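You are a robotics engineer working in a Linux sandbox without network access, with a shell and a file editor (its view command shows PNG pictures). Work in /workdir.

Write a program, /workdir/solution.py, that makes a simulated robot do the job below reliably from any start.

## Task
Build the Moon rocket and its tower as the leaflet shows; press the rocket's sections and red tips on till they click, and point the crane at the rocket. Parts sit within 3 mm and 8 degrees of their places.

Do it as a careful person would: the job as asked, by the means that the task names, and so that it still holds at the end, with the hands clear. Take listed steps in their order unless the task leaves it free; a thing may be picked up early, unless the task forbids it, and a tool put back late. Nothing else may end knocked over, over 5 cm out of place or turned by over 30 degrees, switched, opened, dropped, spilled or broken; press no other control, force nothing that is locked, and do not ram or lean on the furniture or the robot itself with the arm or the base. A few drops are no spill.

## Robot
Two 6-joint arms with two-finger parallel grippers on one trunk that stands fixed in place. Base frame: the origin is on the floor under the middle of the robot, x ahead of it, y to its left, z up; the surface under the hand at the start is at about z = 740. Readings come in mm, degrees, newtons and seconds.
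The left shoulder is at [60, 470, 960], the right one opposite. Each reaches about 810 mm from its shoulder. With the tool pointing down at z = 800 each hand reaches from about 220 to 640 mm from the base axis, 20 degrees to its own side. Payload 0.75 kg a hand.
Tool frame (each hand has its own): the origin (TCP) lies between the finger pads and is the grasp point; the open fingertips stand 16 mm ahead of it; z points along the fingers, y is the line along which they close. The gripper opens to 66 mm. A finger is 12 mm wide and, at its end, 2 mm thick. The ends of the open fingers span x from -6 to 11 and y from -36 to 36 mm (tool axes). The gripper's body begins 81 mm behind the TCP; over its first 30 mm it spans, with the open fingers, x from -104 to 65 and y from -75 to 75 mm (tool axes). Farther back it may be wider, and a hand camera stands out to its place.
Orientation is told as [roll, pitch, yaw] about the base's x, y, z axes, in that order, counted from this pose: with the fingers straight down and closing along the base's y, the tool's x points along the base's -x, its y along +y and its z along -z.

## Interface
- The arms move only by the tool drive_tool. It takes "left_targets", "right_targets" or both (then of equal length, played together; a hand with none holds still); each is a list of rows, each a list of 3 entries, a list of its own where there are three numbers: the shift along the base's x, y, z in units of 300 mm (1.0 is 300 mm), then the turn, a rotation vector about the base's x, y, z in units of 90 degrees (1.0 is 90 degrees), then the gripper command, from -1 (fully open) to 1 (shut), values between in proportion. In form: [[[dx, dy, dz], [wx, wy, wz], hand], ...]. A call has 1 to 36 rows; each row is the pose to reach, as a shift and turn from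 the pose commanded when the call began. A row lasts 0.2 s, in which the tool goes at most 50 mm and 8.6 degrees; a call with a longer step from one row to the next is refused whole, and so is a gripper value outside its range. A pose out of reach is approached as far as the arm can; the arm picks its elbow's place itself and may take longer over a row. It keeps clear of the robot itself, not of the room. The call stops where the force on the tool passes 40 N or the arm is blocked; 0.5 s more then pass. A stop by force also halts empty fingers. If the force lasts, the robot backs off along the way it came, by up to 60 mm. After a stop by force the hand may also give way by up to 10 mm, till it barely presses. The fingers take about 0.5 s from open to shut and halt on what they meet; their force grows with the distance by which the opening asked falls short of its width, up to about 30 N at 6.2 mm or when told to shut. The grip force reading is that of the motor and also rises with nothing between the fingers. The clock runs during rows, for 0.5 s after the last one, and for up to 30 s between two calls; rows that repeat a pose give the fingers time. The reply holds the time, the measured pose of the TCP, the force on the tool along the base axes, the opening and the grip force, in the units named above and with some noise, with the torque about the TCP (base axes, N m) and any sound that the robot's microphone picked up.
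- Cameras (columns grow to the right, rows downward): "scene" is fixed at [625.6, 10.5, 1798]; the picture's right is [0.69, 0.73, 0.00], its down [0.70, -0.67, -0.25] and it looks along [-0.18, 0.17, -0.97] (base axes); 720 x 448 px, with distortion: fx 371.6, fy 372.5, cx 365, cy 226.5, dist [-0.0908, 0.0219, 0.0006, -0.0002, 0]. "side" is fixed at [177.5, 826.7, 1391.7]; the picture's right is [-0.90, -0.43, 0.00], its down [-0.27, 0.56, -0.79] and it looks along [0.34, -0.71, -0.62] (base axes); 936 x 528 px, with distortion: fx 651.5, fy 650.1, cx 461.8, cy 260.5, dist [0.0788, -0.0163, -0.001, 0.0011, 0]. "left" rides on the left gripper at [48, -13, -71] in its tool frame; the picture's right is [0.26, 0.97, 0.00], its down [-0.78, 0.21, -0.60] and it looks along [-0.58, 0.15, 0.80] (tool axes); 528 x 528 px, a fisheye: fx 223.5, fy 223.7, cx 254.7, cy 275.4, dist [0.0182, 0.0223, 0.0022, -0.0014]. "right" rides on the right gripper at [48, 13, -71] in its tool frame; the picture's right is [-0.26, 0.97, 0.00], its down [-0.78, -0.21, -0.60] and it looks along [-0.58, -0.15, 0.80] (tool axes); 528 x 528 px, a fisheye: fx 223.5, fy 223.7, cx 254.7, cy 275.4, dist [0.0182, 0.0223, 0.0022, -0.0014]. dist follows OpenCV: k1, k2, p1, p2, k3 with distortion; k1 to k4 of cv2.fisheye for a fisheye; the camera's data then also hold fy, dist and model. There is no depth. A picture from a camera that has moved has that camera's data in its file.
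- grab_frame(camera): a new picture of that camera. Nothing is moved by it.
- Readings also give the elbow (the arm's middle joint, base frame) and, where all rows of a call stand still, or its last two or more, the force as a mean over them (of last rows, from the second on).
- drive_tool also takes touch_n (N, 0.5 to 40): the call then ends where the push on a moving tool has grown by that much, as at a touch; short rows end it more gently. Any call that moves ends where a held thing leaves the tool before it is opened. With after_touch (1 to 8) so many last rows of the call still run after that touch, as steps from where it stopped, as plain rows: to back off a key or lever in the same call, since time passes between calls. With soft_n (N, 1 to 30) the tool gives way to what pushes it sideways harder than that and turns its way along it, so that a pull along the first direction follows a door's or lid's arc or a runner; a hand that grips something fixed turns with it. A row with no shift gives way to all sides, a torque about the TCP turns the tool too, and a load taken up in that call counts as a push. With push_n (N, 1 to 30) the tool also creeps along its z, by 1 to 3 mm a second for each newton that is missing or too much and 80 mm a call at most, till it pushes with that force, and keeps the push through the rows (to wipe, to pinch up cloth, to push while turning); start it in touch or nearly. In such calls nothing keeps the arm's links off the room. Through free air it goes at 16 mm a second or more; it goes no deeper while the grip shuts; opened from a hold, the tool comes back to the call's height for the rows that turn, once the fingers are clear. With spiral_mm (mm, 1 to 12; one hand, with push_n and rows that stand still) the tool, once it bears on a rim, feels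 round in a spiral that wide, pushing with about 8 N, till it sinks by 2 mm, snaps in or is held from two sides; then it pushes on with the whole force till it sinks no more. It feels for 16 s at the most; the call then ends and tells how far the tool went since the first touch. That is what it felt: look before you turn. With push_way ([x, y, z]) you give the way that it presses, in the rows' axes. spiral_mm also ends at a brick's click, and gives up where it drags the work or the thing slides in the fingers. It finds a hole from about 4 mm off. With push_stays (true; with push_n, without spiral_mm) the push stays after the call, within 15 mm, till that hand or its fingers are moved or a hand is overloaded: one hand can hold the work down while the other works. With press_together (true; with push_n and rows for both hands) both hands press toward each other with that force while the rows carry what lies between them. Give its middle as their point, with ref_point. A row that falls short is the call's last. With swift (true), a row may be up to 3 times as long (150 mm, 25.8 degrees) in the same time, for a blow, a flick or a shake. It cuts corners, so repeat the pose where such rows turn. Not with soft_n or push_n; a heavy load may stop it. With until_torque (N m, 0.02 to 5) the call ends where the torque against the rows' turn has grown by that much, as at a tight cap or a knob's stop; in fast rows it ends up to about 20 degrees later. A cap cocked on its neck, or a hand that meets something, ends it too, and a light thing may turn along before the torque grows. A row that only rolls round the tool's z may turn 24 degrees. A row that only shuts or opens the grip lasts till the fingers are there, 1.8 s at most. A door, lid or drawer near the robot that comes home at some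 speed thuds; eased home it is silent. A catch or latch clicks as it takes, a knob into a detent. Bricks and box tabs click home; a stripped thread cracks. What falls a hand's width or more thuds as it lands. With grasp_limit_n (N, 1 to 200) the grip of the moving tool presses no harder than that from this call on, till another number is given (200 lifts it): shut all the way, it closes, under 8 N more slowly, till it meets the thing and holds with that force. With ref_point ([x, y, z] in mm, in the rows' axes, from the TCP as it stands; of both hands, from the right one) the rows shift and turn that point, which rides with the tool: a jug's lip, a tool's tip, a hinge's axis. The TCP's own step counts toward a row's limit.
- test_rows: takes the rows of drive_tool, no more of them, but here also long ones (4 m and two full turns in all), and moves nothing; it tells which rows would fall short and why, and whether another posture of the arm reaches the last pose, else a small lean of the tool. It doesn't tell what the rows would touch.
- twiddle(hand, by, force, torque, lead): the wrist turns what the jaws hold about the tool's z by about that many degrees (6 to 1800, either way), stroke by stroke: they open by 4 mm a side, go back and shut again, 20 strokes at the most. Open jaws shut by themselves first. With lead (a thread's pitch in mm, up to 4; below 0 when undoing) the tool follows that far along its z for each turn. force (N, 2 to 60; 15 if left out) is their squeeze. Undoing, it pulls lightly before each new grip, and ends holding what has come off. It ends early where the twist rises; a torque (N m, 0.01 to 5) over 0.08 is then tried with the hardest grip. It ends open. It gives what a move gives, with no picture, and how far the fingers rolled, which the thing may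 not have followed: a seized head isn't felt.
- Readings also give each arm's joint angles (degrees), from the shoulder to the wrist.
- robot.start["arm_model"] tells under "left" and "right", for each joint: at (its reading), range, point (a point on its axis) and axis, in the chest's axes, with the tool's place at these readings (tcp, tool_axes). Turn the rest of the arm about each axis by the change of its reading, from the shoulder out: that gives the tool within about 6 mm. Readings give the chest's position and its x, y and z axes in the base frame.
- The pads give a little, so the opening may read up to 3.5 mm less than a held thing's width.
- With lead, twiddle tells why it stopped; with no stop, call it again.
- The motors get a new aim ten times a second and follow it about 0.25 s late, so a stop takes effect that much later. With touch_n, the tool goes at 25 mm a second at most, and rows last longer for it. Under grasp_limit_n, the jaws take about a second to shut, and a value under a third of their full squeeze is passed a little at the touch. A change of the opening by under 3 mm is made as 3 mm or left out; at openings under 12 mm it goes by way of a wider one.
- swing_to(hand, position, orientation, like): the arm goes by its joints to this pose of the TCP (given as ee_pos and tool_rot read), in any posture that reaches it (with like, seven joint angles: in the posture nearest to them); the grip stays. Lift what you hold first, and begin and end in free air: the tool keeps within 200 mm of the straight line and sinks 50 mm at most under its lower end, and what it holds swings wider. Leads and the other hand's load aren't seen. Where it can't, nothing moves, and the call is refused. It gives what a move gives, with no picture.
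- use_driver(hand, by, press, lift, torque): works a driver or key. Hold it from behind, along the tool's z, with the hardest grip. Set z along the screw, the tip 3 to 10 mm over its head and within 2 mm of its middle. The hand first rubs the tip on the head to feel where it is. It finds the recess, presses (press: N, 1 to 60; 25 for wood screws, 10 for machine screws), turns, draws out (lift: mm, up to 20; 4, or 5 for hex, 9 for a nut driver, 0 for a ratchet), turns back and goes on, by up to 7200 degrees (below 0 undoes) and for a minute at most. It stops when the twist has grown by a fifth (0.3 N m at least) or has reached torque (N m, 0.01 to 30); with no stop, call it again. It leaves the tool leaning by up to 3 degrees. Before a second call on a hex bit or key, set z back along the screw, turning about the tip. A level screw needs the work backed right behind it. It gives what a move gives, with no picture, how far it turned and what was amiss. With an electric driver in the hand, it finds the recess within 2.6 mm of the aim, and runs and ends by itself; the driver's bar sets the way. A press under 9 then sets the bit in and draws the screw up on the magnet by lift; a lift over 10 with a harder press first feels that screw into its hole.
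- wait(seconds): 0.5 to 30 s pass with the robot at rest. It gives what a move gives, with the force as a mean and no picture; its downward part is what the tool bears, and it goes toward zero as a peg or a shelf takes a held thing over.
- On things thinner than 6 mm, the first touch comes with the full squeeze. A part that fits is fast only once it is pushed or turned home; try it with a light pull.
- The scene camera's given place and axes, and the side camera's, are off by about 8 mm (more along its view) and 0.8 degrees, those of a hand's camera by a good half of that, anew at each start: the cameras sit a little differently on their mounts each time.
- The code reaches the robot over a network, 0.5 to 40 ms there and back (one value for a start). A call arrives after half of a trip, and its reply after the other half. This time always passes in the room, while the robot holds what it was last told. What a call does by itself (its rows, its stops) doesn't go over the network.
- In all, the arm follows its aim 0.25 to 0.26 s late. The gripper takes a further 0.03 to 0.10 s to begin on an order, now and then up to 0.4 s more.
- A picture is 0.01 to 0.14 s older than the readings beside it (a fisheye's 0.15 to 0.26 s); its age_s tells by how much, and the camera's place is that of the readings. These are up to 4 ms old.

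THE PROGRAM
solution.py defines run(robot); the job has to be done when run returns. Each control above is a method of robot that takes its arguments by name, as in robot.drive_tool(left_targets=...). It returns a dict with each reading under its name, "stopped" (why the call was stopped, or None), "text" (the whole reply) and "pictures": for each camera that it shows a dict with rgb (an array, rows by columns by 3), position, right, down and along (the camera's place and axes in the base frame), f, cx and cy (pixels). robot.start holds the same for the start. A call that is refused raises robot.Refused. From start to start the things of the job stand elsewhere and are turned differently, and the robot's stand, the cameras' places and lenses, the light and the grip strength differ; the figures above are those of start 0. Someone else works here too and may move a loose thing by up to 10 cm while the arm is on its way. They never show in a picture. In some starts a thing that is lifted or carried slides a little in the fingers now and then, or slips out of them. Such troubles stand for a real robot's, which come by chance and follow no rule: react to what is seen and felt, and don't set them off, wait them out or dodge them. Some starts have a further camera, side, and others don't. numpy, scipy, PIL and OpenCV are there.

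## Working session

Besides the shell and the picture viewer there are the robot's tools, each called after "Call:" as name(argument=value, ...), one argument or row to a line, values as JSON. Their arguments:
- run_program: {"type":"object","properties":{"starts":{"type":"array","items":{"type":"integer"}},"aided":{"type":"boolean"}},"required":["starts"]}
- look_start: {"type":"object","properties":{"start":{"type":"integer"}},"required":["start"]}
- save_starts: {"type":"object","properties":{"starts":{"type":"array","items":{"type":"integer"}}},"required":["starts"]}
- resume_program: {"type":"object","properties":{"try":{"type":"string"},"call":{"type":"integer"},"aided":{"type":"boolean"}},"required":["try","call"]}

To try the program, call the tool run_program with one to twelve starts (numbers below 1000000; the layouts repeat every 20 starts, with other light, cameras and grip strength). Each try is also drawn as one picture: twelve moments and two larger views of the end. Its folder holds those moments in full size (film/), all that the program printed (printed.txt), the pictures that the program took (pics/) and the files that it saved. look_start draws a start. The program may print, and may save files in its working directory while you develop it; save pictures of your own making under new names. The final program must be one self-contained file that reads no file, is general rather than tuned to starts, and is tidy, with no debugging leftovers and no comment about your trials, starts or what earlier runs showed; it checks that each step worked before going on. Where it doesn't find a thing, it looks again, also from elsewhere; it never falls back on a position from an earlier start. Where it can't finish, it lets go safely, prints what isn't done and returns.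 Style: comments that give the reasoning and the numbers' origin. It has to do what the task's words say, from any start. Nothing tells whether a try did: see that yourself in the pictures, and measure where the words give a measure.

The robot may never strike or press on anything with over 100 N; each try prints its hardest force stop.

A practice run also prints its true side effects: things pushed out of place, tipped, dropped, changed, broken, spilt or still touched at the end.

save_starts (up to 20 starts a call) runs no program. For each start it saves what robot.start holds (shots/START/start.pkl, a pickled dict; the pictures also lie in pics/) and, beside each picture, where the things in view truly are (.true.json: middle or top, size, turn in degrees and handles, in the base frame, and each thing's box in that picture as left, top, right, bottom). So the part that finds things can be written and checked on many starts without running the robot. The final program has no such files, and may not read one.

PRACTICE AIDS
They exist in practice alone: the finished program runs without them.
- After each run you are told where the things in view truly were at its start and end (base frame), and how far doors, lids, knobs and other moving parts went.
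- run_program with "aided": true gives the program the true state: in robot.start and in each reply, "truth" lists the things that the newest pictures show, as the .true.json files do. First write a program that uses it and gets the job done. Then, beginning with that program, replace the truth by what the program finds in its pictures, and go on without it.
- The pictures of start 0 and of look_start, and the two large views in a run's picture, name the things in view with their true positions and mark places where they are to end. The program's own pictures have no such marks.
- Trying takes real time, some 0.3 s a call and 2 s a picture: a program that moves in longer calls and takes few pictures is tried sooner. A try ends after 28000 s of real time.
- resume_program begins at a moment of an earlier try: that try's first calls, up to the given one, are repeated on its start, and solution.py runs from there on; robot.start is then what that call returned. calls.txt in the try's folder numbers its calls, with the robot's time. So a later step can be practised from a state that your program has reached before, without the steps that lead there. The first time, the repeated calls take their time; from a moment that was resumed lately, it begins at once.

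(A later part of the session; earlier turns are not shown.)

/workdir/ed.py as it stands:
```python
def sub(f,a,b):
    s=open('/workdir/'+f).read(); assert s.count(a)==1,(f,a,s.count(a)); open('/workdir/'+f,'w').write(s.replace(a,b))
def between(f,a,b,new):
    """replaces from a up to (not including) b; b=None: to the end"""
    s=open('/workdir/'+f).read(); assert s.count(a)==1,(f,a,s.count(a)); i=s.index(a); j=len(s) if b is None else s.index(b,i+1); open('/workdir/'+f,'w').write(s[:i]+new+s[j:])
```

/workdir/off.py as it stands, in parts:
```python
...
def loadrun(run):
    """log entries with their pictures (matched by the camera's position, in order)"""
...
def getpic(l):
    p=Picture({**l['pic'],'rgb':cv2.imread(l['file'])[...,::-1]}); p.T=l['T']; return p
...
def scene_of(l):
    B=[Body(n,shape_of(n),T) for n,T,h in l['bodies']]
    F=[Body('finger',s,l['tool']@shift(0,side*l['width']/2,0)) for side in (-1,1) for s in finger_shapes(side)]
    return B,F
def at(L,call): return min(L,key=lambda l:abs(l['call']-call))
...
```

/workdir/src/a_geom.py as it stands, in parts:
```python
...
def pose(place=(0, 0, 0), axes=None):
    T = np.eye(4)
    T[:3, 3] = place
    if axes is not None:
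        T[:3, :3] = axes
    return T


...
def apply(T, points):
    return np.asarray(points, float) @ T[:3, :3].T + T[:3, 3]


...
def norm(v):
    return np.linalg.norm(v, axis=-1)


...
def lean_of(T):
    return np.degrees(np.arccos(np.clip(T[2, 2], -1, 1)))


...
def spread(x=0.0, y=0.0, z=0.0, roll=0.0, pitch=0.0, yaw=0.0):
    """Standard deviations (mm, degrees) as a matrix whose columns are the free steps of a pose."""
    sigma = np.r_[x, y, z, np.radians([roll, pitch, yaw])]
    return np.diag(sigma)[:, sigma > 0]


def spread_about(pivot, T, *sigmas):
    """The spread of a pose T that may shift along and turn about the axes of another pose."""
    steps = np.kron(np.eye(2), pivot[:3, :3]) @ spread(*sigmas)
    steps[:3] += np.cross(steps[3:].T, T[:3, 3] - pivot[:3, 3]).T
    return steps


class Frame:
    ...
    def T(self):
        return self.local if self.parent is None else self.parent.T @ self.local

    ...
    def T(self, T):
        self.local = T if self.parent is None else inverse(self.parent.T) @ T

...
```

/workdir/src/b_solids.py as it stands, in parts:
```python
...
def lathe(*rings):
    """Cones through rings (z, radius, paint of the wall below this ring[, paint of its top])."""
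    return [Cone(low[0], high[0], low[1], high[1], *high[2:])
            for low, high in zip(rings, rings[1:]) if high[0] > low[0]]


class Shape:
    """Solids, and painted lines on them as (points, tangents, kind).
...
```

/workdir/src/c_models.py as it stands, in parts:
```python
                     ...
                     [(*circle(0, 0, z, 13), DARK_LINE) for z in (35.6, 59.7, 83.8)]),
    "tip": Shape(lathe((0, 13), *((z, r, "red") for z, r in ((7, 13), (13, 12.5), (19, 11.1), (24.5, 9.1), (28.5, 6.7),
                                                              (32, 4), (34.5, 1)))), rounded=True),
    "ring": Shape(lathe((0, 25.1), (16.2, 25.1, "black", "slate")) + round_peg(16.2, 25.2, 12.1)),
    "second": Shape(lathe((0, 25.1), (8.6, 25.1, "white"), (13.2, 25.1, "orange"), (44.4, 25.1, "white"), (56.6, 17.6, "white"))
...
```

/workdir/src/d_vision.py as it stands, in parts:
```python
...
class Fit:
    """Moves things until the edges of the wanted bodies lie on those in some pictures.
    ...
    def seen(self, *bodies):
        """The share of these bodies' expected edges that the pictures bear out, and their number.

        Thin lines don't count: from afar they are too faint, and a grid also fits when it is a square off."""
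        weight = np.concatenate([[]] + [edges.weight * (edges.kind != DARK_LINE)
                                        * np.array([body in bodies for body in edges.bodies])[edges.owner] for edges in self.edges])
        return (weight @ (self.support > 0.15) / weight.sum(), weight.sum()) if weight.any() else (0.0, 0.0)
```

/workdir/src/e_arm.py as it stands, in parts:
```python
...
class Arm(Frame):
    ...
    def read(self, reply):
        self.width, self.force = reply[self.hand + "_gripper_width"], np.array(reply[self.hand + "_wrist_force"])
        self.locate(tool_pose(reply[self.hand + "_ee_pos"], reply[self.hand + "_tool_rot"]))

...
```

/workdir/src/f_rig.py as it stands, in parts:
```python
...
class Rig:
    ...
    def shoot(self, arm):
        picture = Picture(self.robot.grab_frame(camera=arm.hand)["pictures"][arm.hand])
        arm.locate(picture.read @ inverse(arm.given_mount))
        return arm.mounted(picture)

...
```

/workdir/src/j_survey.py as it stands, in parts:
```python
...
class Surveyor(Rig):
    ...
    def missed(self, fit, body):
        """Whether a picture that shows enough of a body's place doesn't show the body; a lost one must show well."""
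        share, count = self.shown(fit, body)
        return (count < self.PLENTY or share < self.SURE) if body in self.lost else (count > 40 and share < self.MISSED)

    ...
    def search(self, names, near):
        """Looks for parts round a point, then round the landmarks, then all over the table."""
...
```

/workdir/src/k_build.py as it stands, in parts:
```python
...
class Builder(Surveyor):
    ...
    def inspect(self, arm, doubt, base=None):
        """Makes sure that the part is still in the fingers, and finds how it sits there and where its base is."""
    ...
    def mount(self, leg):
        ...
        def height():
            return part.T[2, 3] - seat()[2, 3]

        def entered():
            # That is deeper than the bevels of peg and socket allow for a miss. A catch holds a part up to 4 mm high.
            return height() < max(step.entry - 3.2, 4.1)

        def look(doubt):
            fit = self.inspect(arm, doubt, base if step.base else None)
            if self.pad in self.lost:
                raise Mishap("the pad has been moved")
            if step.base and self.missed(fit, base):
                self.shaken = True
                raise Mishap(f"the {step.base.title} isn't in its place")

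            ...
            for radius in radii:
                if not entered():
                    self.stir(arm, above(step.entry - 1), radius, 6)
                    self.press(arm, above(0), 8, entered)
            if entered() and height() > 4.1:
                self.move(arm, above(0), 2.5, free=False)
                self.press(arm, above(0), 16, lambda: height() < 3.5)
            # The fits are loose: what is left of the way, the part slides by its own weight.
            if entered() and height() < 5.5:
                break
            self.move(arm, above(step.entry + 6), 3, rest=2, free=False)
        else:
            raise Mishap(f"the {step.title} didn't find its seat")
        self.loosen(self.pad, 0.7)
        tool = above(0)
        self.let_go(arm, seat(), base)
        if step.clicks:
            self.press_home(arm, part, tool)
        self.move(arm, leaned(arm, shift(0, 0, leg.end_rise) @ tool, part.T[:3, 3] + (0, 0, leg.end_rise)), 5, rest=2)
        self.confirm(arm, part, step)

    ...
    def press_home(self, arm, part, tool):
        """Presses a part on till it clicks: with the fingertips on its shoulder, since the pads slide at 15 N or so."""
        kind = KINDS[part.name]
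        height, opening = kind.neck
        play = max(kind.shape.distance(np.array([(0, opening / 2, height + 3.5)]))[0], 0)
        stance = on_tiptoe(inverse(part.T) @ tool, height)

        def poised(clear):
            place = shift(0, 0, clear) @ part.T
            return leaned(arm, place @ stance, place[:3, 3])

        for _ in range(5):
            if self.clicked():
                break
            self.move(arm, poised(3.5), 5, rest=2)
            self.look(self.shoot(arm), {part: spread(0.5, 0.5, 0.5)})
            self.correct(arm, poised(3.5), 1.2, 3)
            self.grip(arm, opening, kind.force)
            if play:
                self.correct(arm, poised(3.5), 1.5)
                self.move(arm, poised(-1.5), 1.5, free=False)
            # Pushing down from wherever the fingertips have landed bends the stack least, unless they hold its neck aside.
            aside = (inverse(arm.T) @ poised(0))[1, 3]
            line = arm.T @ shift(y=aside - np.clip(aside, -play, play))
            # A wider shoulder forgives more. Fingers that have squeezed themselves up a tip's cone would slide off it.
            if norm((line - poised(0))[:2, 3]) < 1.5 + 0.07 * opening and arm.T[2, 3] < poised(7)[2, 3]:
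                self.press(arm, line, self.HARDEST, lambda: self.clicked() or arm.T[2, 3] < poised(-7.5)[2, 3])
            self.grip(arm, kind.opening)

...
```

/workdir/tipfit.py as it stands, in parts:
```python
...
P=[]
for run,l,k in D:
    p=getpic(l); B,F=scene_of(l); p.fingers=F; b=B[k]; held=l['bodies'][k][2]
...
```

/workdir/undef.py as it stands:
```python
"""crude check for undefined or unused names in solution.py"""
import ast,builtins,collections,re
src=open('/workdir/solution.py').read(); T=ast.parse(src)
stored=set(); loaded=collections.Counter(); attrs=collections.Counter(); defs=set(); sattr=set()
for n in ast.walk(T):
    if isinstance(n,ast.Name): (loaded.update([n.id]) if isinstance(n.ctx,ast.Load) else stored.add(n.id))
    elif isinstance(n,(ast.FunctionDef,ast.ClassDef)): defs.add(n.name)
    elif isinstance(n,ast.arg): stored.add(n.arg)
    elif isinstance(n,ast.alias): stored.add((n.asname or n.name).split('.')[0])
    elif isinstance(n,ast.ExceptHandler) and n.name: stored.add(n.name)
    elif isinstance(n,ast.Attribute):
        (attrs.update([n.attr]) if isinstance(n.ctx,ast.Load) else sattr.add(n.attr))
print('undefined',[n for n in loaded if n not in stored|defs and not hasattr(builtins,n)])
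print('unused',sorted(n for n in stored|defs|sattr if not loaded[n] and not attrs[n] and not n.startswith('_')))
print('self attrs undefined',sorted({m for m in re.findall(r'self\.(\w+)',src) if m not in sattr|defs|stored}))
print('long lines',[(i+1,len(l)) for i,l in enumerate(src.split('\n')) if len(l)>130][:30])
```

```bash
cd /workdir && export OMP_NUM_THREADS=1 && sed -i 's/^for run,l,k in D:/for run,l,k in D[::max(1,len(D)\/\/280)]:/' tipfit.py && (ulimit -v 3500000; time timeout 550 python tipfit.py)
```

```text
1136
152 share 0.952 rms 0.390 {'stand': (7, np.float64(-1.9), np.float64(2.2))} 
 Z [ 0.   4.   8.  13.  18.  23.  27.  30.5 34.5] 
 R [13.   13.   12.92 12.5  11.33  9.65  7.6   5.16  1.  ] 
 d [-0.14 -0.09  0.    0.03  0.14 -0.04 -0.02  0.02 -0.01 -0.67]
152 share 0.963 rms 0.340 {'stand': (7, np.float64(-0.2), np.float64(0.7))} 
 Z [ 0.    3.92  7.84 12.75 17.65 22.55 26.47 29.91 33.83] 
 R [12.86 12.91 12.92 12.53 11.47  9.6   7.58  5.18  0.99] 
 d [-0.   -0.01  0.02  0.01  0.06  0.02  0.05  0.07  0.1  -0.24]
155 share 0.966 rms 0.336 {'stand': (7, np.float64(0.1), np.float64(0.7))} 
 Z [ 0.    3.89  7.79 12.66 17.53 22.39 26.29 29.7  33.59] 
 R [12.85 12.89 12.94 12.55 11.53  9.62  7.63  5.25  1.1 ] 
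 d [ 0.    0.   -0.    0.    0.02  0.02  0.06  0.08  0.17 -0.18]
155 share 0.963 rms 0.334 {'stand': (7, np.float64(0.3), np.float64(0.8))} 
 Z [ 0.    3.87  7.75 12.59 17.44 22.28 26.15 29.54 33.42] 
 R [12.86 12.9  12.94 12.55 11.55  9.64  7.7   5.33  1.26] 
 d [-0.01 -0.01 -0.    0.    0.01  0.02  0.05  0.06  0.14 -0.1 ]
real	0m31.798s
user	0m31.062s
sys	0m0.514s
```

```bash
cd /workdir && cat > mstat.py <<'E'
"""per kind: in-hand correction after the grip, and how the landings went"""
import re,sys,glob,collections,numpy as np
S=collections.defaultdict(list)
for f in sorted(sum((glob.glob(f'runs/{r}*/log.txt') for r in sys.argv[1:]),[])):
    t=open(f).read()
    for blk in re.split(r'(?=\n *\d+ +\d+ TAKE )',t)[1:]:
        m=re.search(r'TAKE (\w+).*lean (\d+) (\w+) tilt (\S+)',blk)
        if ' MOUNT' not in blk: continue
        pre,mo=blk.split(' MOUNT',1); mo=re.split('PRESS_HOME|CONFIRM|PUT_AWAY',mo)[0]
        v=[np.array(x.split(),float) for x in re.findall(r'\| %s \S+ \[([^\]]*)\]'%m[1],pre.split('grip 0')[-1]+mo)[:2]]
        ph=blk.split('PRESS_HOME')[1].split('CONFIRM')[0].count('look') if 'PRESS_HOME' in blk else 0
        S[m[1]].append((f[5:16],m[4],sum(v)[4] if v else 0,'bear' in mo,mo.count('stir'),len(set(re.findall(r'\n *(\d+) +\d+ +look',mo)))-1,ph))
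for k,v in S.items():
    sw=np.array([x[2] for x in v])
    print('%-8s n %2d swivel %.1f±%.1f touched %d stirred %d'%(k,len(v),sw.mean(),sw.std(),sum(x[3] for x in v),sum(x[4]>0 for x in v)),'retries',[(x[0],x[1],x[5]) for x in v if x[5]>1],'presses',[(x[0],x[1],x[6]) for x in v if x[6]>1])
E
python mstat.py 035 036 037
```

```text
tail     n 13 swivel 0.2±0.2 touched 1 stirred 1 retries [] presses []
fin      n 52 swivel -0.1±0.7 touched 7 stirred 2 retries [] presses []
first    n 15 swivel -0.1±0.1 touched 3 stirred 2 retries [] presses []
booster  n 26 swivel 0.2±0.2 touched 2 stirred 0 retries [] presses []
tip      n 27 swivel -1.3±3.3 touched 8 stirred 6 retries [('035_start64', '24', 2), ('035_start74', '62', 2), ('036_start77', '43', 3)] presses [('035_start74', '0', 2), ('035_start75', '34', 3), ('036_start78', '12', 2), ('036_start79', '-24', 2), ('037_start81', '12', 2), ('037_start85', '34', 5), ('037_start85', '43', 2), ('037_start87', '12', 2)]
ring     n 14 swivel -0.3±0.5 touched 8 stirred 3 retries [('035_start73', '-34', 6)] presses []
second   n 13 swivel -0.4±1.1 touched 4 stirred 4 retries [] presses []
third    n 13 swivel -0.5±1.4 touched 4 stirred 0 retries [] presses []
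capsule  n 13 swivel -0.3±1.6 touched 3 stirred 1 retries [] presses []
escape   n 13 swivel 0.8±1.1 touched 4 stirred 2 retries [('035_start75', '-34', 2)] presses []
tower    n 27 swivel 0.1±0.6 touched 6 stirred 2 retries [] presses []
crane    n 13 swivel -0.3±0.4 touched 4 stirred 1 retries [] presses []
```

```bash
cd /workdir && export OMP_NUM_THREADS=1 && python - <<'E'
from ed import *
between('src/c_models.py','    "tip": Shape(','    "ring": Shape(','''    "tip": Shape(lathe((0, 12.9), *((z, r, "red") for z, r in ((7.8, 12.9), (12.7, 12.55), (17.6, 11.5), (22.4, 9.6),
                                                                (26.3, 7.6), (29.7, 5.2), (33.6, 1)))), rounded=True),
''')
sub('src/k_build.py','''            if entered() and height() < 5.5:
                break
''','''            if entered() and height() < 5.5:
                # A part that lands on its peg's rim can swivel in the fingers, which feels as if it had gone in.
                self.inspect(arm, 3)
                if lean_of(part.T) < 9:
                    break
''')
sub('src/k_build.py','''            self.look(self.shoot(arm), {part: spread(0.5, 0.5, 0.5)})
''','''            if self.missed(self.look(self.shoot(arm), {part: spread(0.5, 0.5, 0.5)}), part):
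                break
''')
E
cat > t1.py <<'E'
from off import *
L=loadrun('037_start85'); l=at(L,299); p=getpic(l); B,F=scene_of(l); p.fingers=F
b=min((b for b in B if b.name=='tip'),key=lambda b:norm(b.T[:3,3]-l['tool'][:3,3])); T0=b.T
for size in (1.5,3,5):
    b.T=T0; f=Fit([p],B,[b],{b:spread_about(T0@pose((0,0,13),l['tool'][:3,:3]),T0,0,0,0,0,0,0) if 0 else spread_about(pose(apply(T0,np.array([0,0,13.])),l['tool'][:3,:3]),T0,size,.3,size,.4,1.5*size,.4)},None,(9,3),300)
    print(size,f.seen(b),lean_of(b.T),(b.T-T0)[:3,3])
E
python t1.py; cat src/h_find.py | sed -n '/^class Finder/,/^def resting_spread/p'; tail -22 ex/dbg.py | cut -c1-250; ls ex
```

```text
1.5 (np.float64(0.982242516489092), np.float64(98.55)) 20.418077117421618 [-0.15 -2.44  0.61]
3 (np.float64(0.7814796668299854), np.float64(102.05)) 20.649377409785625 [-0.18 -2.27  1.01]
5 (np.float64(0.7469529889727219), np.float64(86.15)) 30.507281433971837 [-0.22 -2.61  2.45]
class Finder:
    """Looks for things of one shape: first by their colours at every pose, then by their edges at the best few."""

    def __init__(self, name, shape, headings, period=None):
        self.name, self.shape, self.random = name, shape, np.random.default_rng(0)
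        # Lines drawn at random meet a surface evenly, so their entry points are a fair sample of it.
        body, hits = Body(name, shape, shift(z=TABLE_Z + 40 * shape.radius) @ shift(*-shape.middle)), []
        for way in unit(self.random.normal(size=(80, 3))):
            eye = apply(body.T, shape.middle) + 20 * shape.radius * way
            across = unit(np.cross(way, self.random.normal(size=(30, 3)))) * np.sqrt(self.random.random((30, 1)))
            rays = unit(across / 20 - way)
            depth, index, normal, paint = cast([body], eye, rays)
            hits += list(np.c_[apply(inverse(body.T), eye + depth[:, None] * rays), normal, paint][index >= 0])
        hits = self.random.permutation(hits)[:400]
        self.points, self.normals, self.paints = hits[:, :3], hits[:, 3:6], hits[:, 6].astype(int)
        grid = self.random.uniform(shape.low, shape.high, (4000, 3))
        self.centre = grid[shape.distance(grid) < 0].mean(0)
        self.headings, self.rests = headings, list(self.toppled(period)) if period else []

    def toppled(self, period):
        """The other ways to rest on a floor: those where tipping by 10 degrees either way would lift the centre."""
        corners = np.vstack([solid.corners for solid in self.shape.solids]) - self.centre
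        for axis in "yx" if period == 360 else "y":
            angles = np.arange(0, 360, 2)
            heights = np.array([-apply(turn(axis, angle), corners)[:, 2].min() for angle in angles])
            lowest = np.min([np.roll(heights, k) for k in range(-5, 6)], axis=0)
            for angle, height in zip(angles[heights == lowest], heights[heights == lowest]):
                if 0 < angle < (360 if period == 360 else 181) and (axis, angle) != ("x", 180):
                    yield shift(z=height) @ turn(axis, angle) @ shift(*-self.centre)

    def weigh(self, views, poses, count=None):
        """Gains and weights: view x pose x surface point."""
        axes = np.swapaxes(poses[:, :3, :3], 1, 2)
        points, normals = self.points[:count] @ axes + poses[:, None, :3, 3], self.normals[:count] @ axes
        return np.swapaxes([view.weigh(points, self.paints[:count], normals) for view in views], 0, 1)

    def scores(self, views, poses, count=None):
        return np.concatenate([self.weigh(views, poses[first:first + 2000], count).prod(0).sum(0).mean(1)
                               for first in range(0, len(poses), 2000)])

    def candidates(self, views, spots, rests, headings):
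        """Scores and poses for a centre over any of the spots (x, y, floor): a few turns at each of the best places."""
        poses, paints = [], np.flatnonzero(np.bincount(self.paints) > len(self.paints) / 8)
        for rest in rests:
            weighed = [view.weigh(spots + (0, 0, apply(rest, self.centre)[2]), paints[:, None]) for view in views]
            promise = sum(gain.max(0) * weight for gain, weight in weighed)
            turned = np.array([turn("z", angle) @ rest for angle in headings])
            poses += [shift(*spot) @ turned for spot in spots[np.argsort(-promise)[:800 // len(rests)]]]
        poses = np.concatenate(poses)
        poses, found = poses[np.argsort(-self.scores(views, poses, 50))], []
        for _ in range(4):
            centres = poses[:, :2, :3] @ self.centre + poses[:, :2, 3]
            here = norm(centres - centres[:1]) < 0.8 * self.shape.radius
            rivals, poses = poses[here][:400], poses[~here]
            rivals = rivals[np.argsort(-self.scores(views, rivals))] if len(rivals) else rivals
            for _ in range(4):
                if len(rivals):
                    found.append(self.polish(views, rivals[0]))
                    cos = ((rivals[:, :3, :3] * rivals[0, :3, :3]).sum((1, 2)) - 1) / 2
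                    rivals = rivals[cos < np.cos(np.radians(20))]
        return found

    def polish(self, views, T):
        for size in 0.1 * self.shape.radius * np.array([1, 0.5, 0.25]):
            middle = shift(*apply(T, self.centre))
            steps = self.random.normal(size=(40, 3)) * (size, size, 40 * size / self.shape.radius) * (np.arange(40) > 0)[:, None]
            poses = np.array([middle @ upright(x, y, 0, yaw) @ inverse(middle) @ T for x, y, yaw in steps])
            scores = self.scores(views, poses)
            T = poses[scores.argmax()]
        return scores.max(), T

    def verify(self, views, T, others):
        """Fits a candidate to the four clearest views of it; returns it, and the share of its edges borne out."""
        body, clearness = Body(self.name, self.shape, T), self.weigh(views, T[None])[1].sum((1, 2))
        share, count = Fit([views[k].picture for k in np.argsort(clearness)[-4:]], others + [body], [body],
                           {body: resting_spread(body, 0.05 * self.shape.radius + 1.5)}, None, (9, 4, 3), 300).seen(body)
        return body, share * count / (count + 10)

    def find(self, views, spots, others):
        """The likeliest thing (or None), and the share of its edges borne out."""
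        best, top = (0.0, None, 0.0), None
        # Most things stand, so that is tried first and gets the benefit of the doubt.
        for rests, headings, bonus in (([shift(*-self.centre[:2])], self.headings, 0.08), (self.rests, range(0, 360, ROUND), 0)):
            found = self.candidates(views, spots, rests, headings) if rests and best[2] < 0.8 else []
            for score, T in sorted((candidate for candidate in found if candidate[0] > 0), key=lambda candidate: -candidate[0]):
                # The merit counts the colours' evidence and the edges'; a true thing shows 90 % of its edges at most.
                merit = bonus + 0.5 * np.log(score / (top or score))
                if merit + 0.9 > best[0]:
                    body, share = self.verify(views, T, others)
                    core = apply(body.T, (self.points[:40] + self.centre) / 2)
                    if all((other.distance(core) < 0.5).mean() < 0.4 for other in others):  # not inside another thing
                        best, top = max(best, (merit + share, body, share), key=lambda result: result[0]), top or score
        return best[1:]


def resting_spread(part, doubt):
def _(orig,b,part,leg):
    b.leg=leg; h=leg.hold
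    note(b,'TAKE',part.name,part.T[:3,3].round(),'lean %.0f'%lean_of(part.T),leg.arm.hand,'tilt %.0f'%bearing([-h[2,2],h[:3,2]@np.cross(h[:3,1],(0,0,1))]),'grip',(h@GRIP_POINT)[:3,3],'to',leg.station.step.title if leg.station.step else leg.station.T[
    orig(b,part,leg)
for _n in ('mount','set_down','put_away','search','relocate','confirm','press_home','audit','draw_pad'):
    hook(Builder,_n)(lambda orig,b,*a,_n=_n: (note(b,' '+_n.upper()),orig(b,*a))[1])
@hook(Surveyor,'align')
def _(orig,b,pics):
    P=[x.T for x in b.trays]; orig(b,pics); note(b,' ALIGN',*[dd(gap(p,x.T))[[0,1,5]] for p,x in zip(P,b.trays)])
@hook(Surveyor,'missed')
def _(orig,b,fit,body):
    r=orig(b,fit,body)
    if r or (sys._getframe(2).f_code.co_name=='audit'): note(b,'    missed' if r else '    audit',body.name,'%.2f/%d'%fit.seen(body))
    return r
@hook(Mishap,'__init__')
def _(orig,e,*a): orig(e,*a); print('%4d       MISHAP'%CALLS[0],*a,file=OUT,flush=True)
_run=run
def run(robot):
    t=time.time()
    try: _run(Proxy(robot))
    finally:
        pickle.dump(LOG,open('log.pkl','wb')); pickle.dump(DRV,open('drv.pkl','wb')); print('real %.0f cpu %.0f'%(time.time()-t,time.process_time()),file=OUT,flush=True)
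aided.py
aim.py
common.py
dbg.py
felt.py
fric.py
fric2.py
ins.py
model.py
reset.py
servo.py
show.py
stiff.py
x0.py
x1.py
```

```bash
cd /workdir && wc -l src/* && python undef.py
```

```text
   126 src/a_geom.py
   183 src/b_solids.py
   107 src/c_models.py
   242 src/d_vision.py
   195 src/e_arm.py
   139 src/f_rig.py
   304 src/g_plan.py
   174 src/h_find.py
    52 src/i_steps.py
   301 src/j_survey.py
   425 src/k_build.py
  2248 total
undefined []
unused ['least_squares', 'traceback']
self attrs undefined []
long lines [(661, 132), (1330, 136), (1377, 135), (1479, 134), (1730, 132), (1753, 134), (1884, 132), (1895, 132), (2274, 188), (2292, 231), (2310, 149), (2315, 345), (2316, 212), (2321, 237), (2325, 264), (2335, 133), (2344, 169)]
```

```bash
cd /workdir && cat build.py undef.py && cat ex/dbg.py && ls ex old runs | head -120
```

```text
"""build.py [extra.py ...] : concatenates src/*.py (+ extras) into solution.py"""
import sys,glob
files=sorted(glob.glob('/workdir/src/*.py'))+sys.argv[1:]
open('/workdir/solution.py','w').write('\n\n\n'.join(open(f).read().strip('\n') for f in files)+'\n')
"""crude check for undefined or unused names in solution.py"""
import ast,builtins,collections,re
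src=open('/workdir/solution.py').read(); T=ast.parse(src)
stored=set(); loaded=collections.Counter(); attrs=collections.Counter(); defs=set(); sattr=set()
for n in ast.walk(T):
    if isinstance(n,ast.Name): (loaded.update([n.id]) if isinstance(n.ctx,ast.Load) else stored.add(n.id))
    elif isinstance(n,(ast.FunctionDef,ast.ClassDef)): defs.add(n.name)
    elif isinstance(n,ast.arg): stored.add(n.arg)
    elif isinstance(n,ast.alias): stored.add((n.asname or n.name).split('.')[0])
    elif isinstance(n,ast.ExceptHandler) and n.name: stored.add(n.name)
    elif isinstance(n,ast.Attribute):
        (attrs.update([n.attr]) if isinstance(n.ctx,ast.Load) else sattr.add(n.attr))
print('undefined',[n for n in loaded if n not in stored|defs and not hasattr(builtins,n)])
print('unused',sorted(n for n in stored|defs|sattr if not loaded[n] and not attrs[n] and not n.startswith('_')))
print('self attrs undefined',sorted({m for m in re.findall(r'self\.(\w+)',src) if m not in sattr|defs|stored}))
print('long lines',[(i+1,len(l)) for i,l in enumerate(src.split('\n')) if len(l)>130][:30])
import pickle,time,traceback,sys
np.set_printoptions(precision=1,suppress=True,linewidth=200)
LOG=[]; DRV=[]; OUT=open('log.txt','w'); CALLS=[0]
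class Proxy:
    def __init__(s,robot): s.r=robot; s.start=robot.start; s.Refused=robot.Refused
    def __getattr__(s,n):
        f=getattr(s.r,n)
        def g(**k):
            r=f(**k); CALLS[0]+=1
            x=[l for l in r.get('text','').split('\n') if l and not l.startswith(('left_','right_','time','chest','left joints allow','right joints allow','left joint a','right joint a'))]
            if x and n!='grab_frame': print('%4d         !!'%CALLS[0],x,file=OUT,flush=True)
            return r
        return g
def note(b,*a): print('%4d %5.0f'%(CALLS[0],b.reply['time']),*a,file=OUT,flush=True)
def dd(d): return np.r_[d[:3],np.degrees(d[3:])]
def hook(cls,name):
    def deco(f):
        orig=getattr(cls,name); setattr(cls,name,lambda self,*a,**k: f(orig,self,*a,**k))
    return deco
def held_err(b,arm):
    leg=getattr(b,'leg',None)
    if not arm.held or not leg: return ''
    st=leg.station.step; G=(st.ground(b.pad).T@st.local if st else leg.station.T)@leg.end_spin; d=dd(gap(G,arm.held.T))
    return 'part %s'%d if norm(d[:2])<30 else ''
@hook(Rig,'follow')
def _(orig,b,arm,path,rest=1,free=True,**o):
    q0,c0,l0=arm.q,arm.chain.angles(arm.command),arm.bias.copy(); orig(b,arm,path,rest,free,**o)
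    DRV.append(dict(call=CALLS[0],hand=arm.hand,q0=q0,c0=c0,path=np.array(path),cmd=arm.chain.angles(arm.command),q=arm.q,slack=arm.slack,lead=l0,free=free,rest=rest,stop=b.reply['stopped'],F=arm.force,J=arm.chain.jacobian(arm.q)))
@hook(Rig,'move')
def _(orig,b,arm,goal,*a,**k):
    orig(b,arm,goal,*a,**k); note(b,'  move',dd(gap(goal,arm.T))[:3],held_err(b,arm),'F',arm.force)
@hook(Rig,'stir')
def _(orig,b,arm,c,r,f):
    orig(b,arm,c,r,f); note(b,'  stir',r,held_err(b,arm),'F',arm.force)
@hook(Rig,'grip')
def _(orig,b,arm,w,*a):
    T=arm.T; orig(b,arm,w,*a); note(b,'  grip',w,'->',arm.width,b.reply[arm.hand+'_grasp_force'],dd(gap(T,arm.T))[:3])
@hook(Rig,'bear')
def _(orig,b,arm,line,f):
    orig(b,arm,line,f); L=b.line; note(b,'    bear %d trim'%f,(line-L)[:2,3],'off',dd(gap(L,arm.T)),'F',arm.force,'w',arm.width)
@hook(Rig,'press')
def _(orig,b,arm,line,most,done):
    b.line=line; orig(b,arm,line,most,done)
@hook(Surveyor,'travel')
def _(orig,b,arm,goal):
    orig(b,arm,goal); note(b,' travel',arm.hand,goal[:3,3].round(),dd(gap(goal,arm.T))[:3],'q',np.degrees(arm.q).round(),'bias',np.degrees(arm.bias))
@hook(Surveyor,'look')
def _(orig,b,pic,free=None,*a,**k):
    arm=pic.parent; T=arm.T; B={x:x.local for x in free or {}}; P=[x.T for x in b.landmarks]
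    f=orig(b,pic,free,*a,**k)
    note(b,'  look',*['%s %.2f/%d'%(x.name[0],*f.seen(x))+(' MOVED%s'%dd(gap(p,x.T))[[0,1,5]] if norm(gap(p,x.T))>2 else '') for x,p in zip(b.landmarks,P) if f.seen(x)[1]>10],'arm',dd(gap(T,arm.T))[:3],*['| %s %.2f/%d %s'%(x.name,*f.seen(x),dd(gap(B[x],x.local))) for x in B],held_err(b,arm),'LOST %s'%[x.name for x in b.lost] if b.lost else '')
    LOG.append(dict(call=CALLS[0],pic={k:v for k,v in pic.data.items() if k!='rgb'},T=pic.T,hand=arm.hand,q=arm.q,width=arm.width,tool=arm.T,bodies=[(x.name,x.T,getattr(x.parent,'hand',None)) for x in b.things]))
    return f
@hook(Finder,'find')
def _(orig,f,views,*a):
    t=time.process_time(); body,share=orig(f,views,*a)
    print('           FIND',f.name,'%.2f'%share,*((body.T[:3,3].round(),'yaw %.0f lean %.0f'%(yaw_of(body.T),lean_of(body.T))) if body else ()),'views',len(views),'cpu %.1f'%(time.process_time()-t),file=OUT,flush=True); return body,share
@hook(Builder,'take')
def _(orig,b,part,leg):
    b.leg=leg; h=leg.hold
    note(b,'TAKE',part.name,part.T[:3,3].round(),'lean %.0f'%lean_of(part.T),leg.arm.hand,'tilt %.0f'%bearing([-h[2,2],h[:3,2]@np.cross(h[:3,1],(0,0,1))]),'grip',(h@GRIP_POINT)[:3,3],'to',leg.station.step.title if leg.station.step else leg.station.T[:3,3].round())
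    orig(b,part,leg)
for _n in ('mount','set_down','put_away','search','relocate','confirm','press_home','audit','draw_pad'):
    hook(Builder,_n)(lambda orig,b,*a,_n=_n: (note(b,' '+_n.upper()),orig(b,*a))[1])
@hook(Surveyor,'align')
def _(orig,b,pics):
    P=[x.T for x in b.trays]; orig(b,pics); note(b,' ALIGN',*[dd(gap(p,x.T))[[0,1,5]] for p,x in zip(P,b.trays)])
@hook(Surveyor,'missed')
def _(orig,b,fit,body):
    r=orig(b,fit,body)
    if r or (sys._getframe(2).f_code.co_name=='audit'): note(b,'    missed' if r else '    audit',body.name,'%.2f/%d'%fit.seen(body))
    return r
@hook(Mishap,'__init__')
def _(orig,e,*a): orig(e,*a); print('%4d       MISHAP'%CALLS[0],*a,file=OUT,flush=True)
_run=run
def run(robot):
    t=time.time()
    try: _run(Proxy(robot))
    finally:
        pickle.dump(LOG,open('log.pkl','wb')); pickle.dump(DRV,open('drv.pkl','wb')); print('real %.0f cpu %.0f'%(time.time()-t,time.process_time()),file=OUT,flush=True)
ex:
aided.py
aim.py
common.py
dbg.py
felt.py
fric.py
fric2.py
ins.py
model.py
reset.py
servo.py
show.py
stiff.py
x0.py
x1.py

old:
solution_016.py
src1
src_016
src_031
src_032b
src_033
src_035
src_036
src_ctx2
src_ctx4a
src_ctx5a
t1.py
t2.py
t3.py
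t4.py
t5.py
t6.py
t7.py
t8.py
t9.py
tri.py

runs:
002_start12
003_start0
004_start13
004_start2
004_start6
005_start2
005_start6
006_start2
007_start2
008_start2
009_start12
009_start2
010_start12
010_start2
011_start22
012_start0
012_start2
012_start5
013_start5
014_start5
015_start21
015_start22
015_start25
016_start21
016_start22
016_start23
016_start25
017_start22
018_start22
019_start22
020_start22
021_start22
022_start22
023_start22
024_start22
025_start22
026_start22
027_start22
028_start26
028_start27
028_start43
028_start45
029_start5
030_start5
031_start5
032_start48
032_start49
032_start50
032_start51
033_start60
033_start64
033_start70
033_start72
035_start64
035_start73
035_start74
035_start75
036_start76
036_start77
036_start78
036_start79
037_start80
037_start81
037_start82
037_start85
037_start87
```

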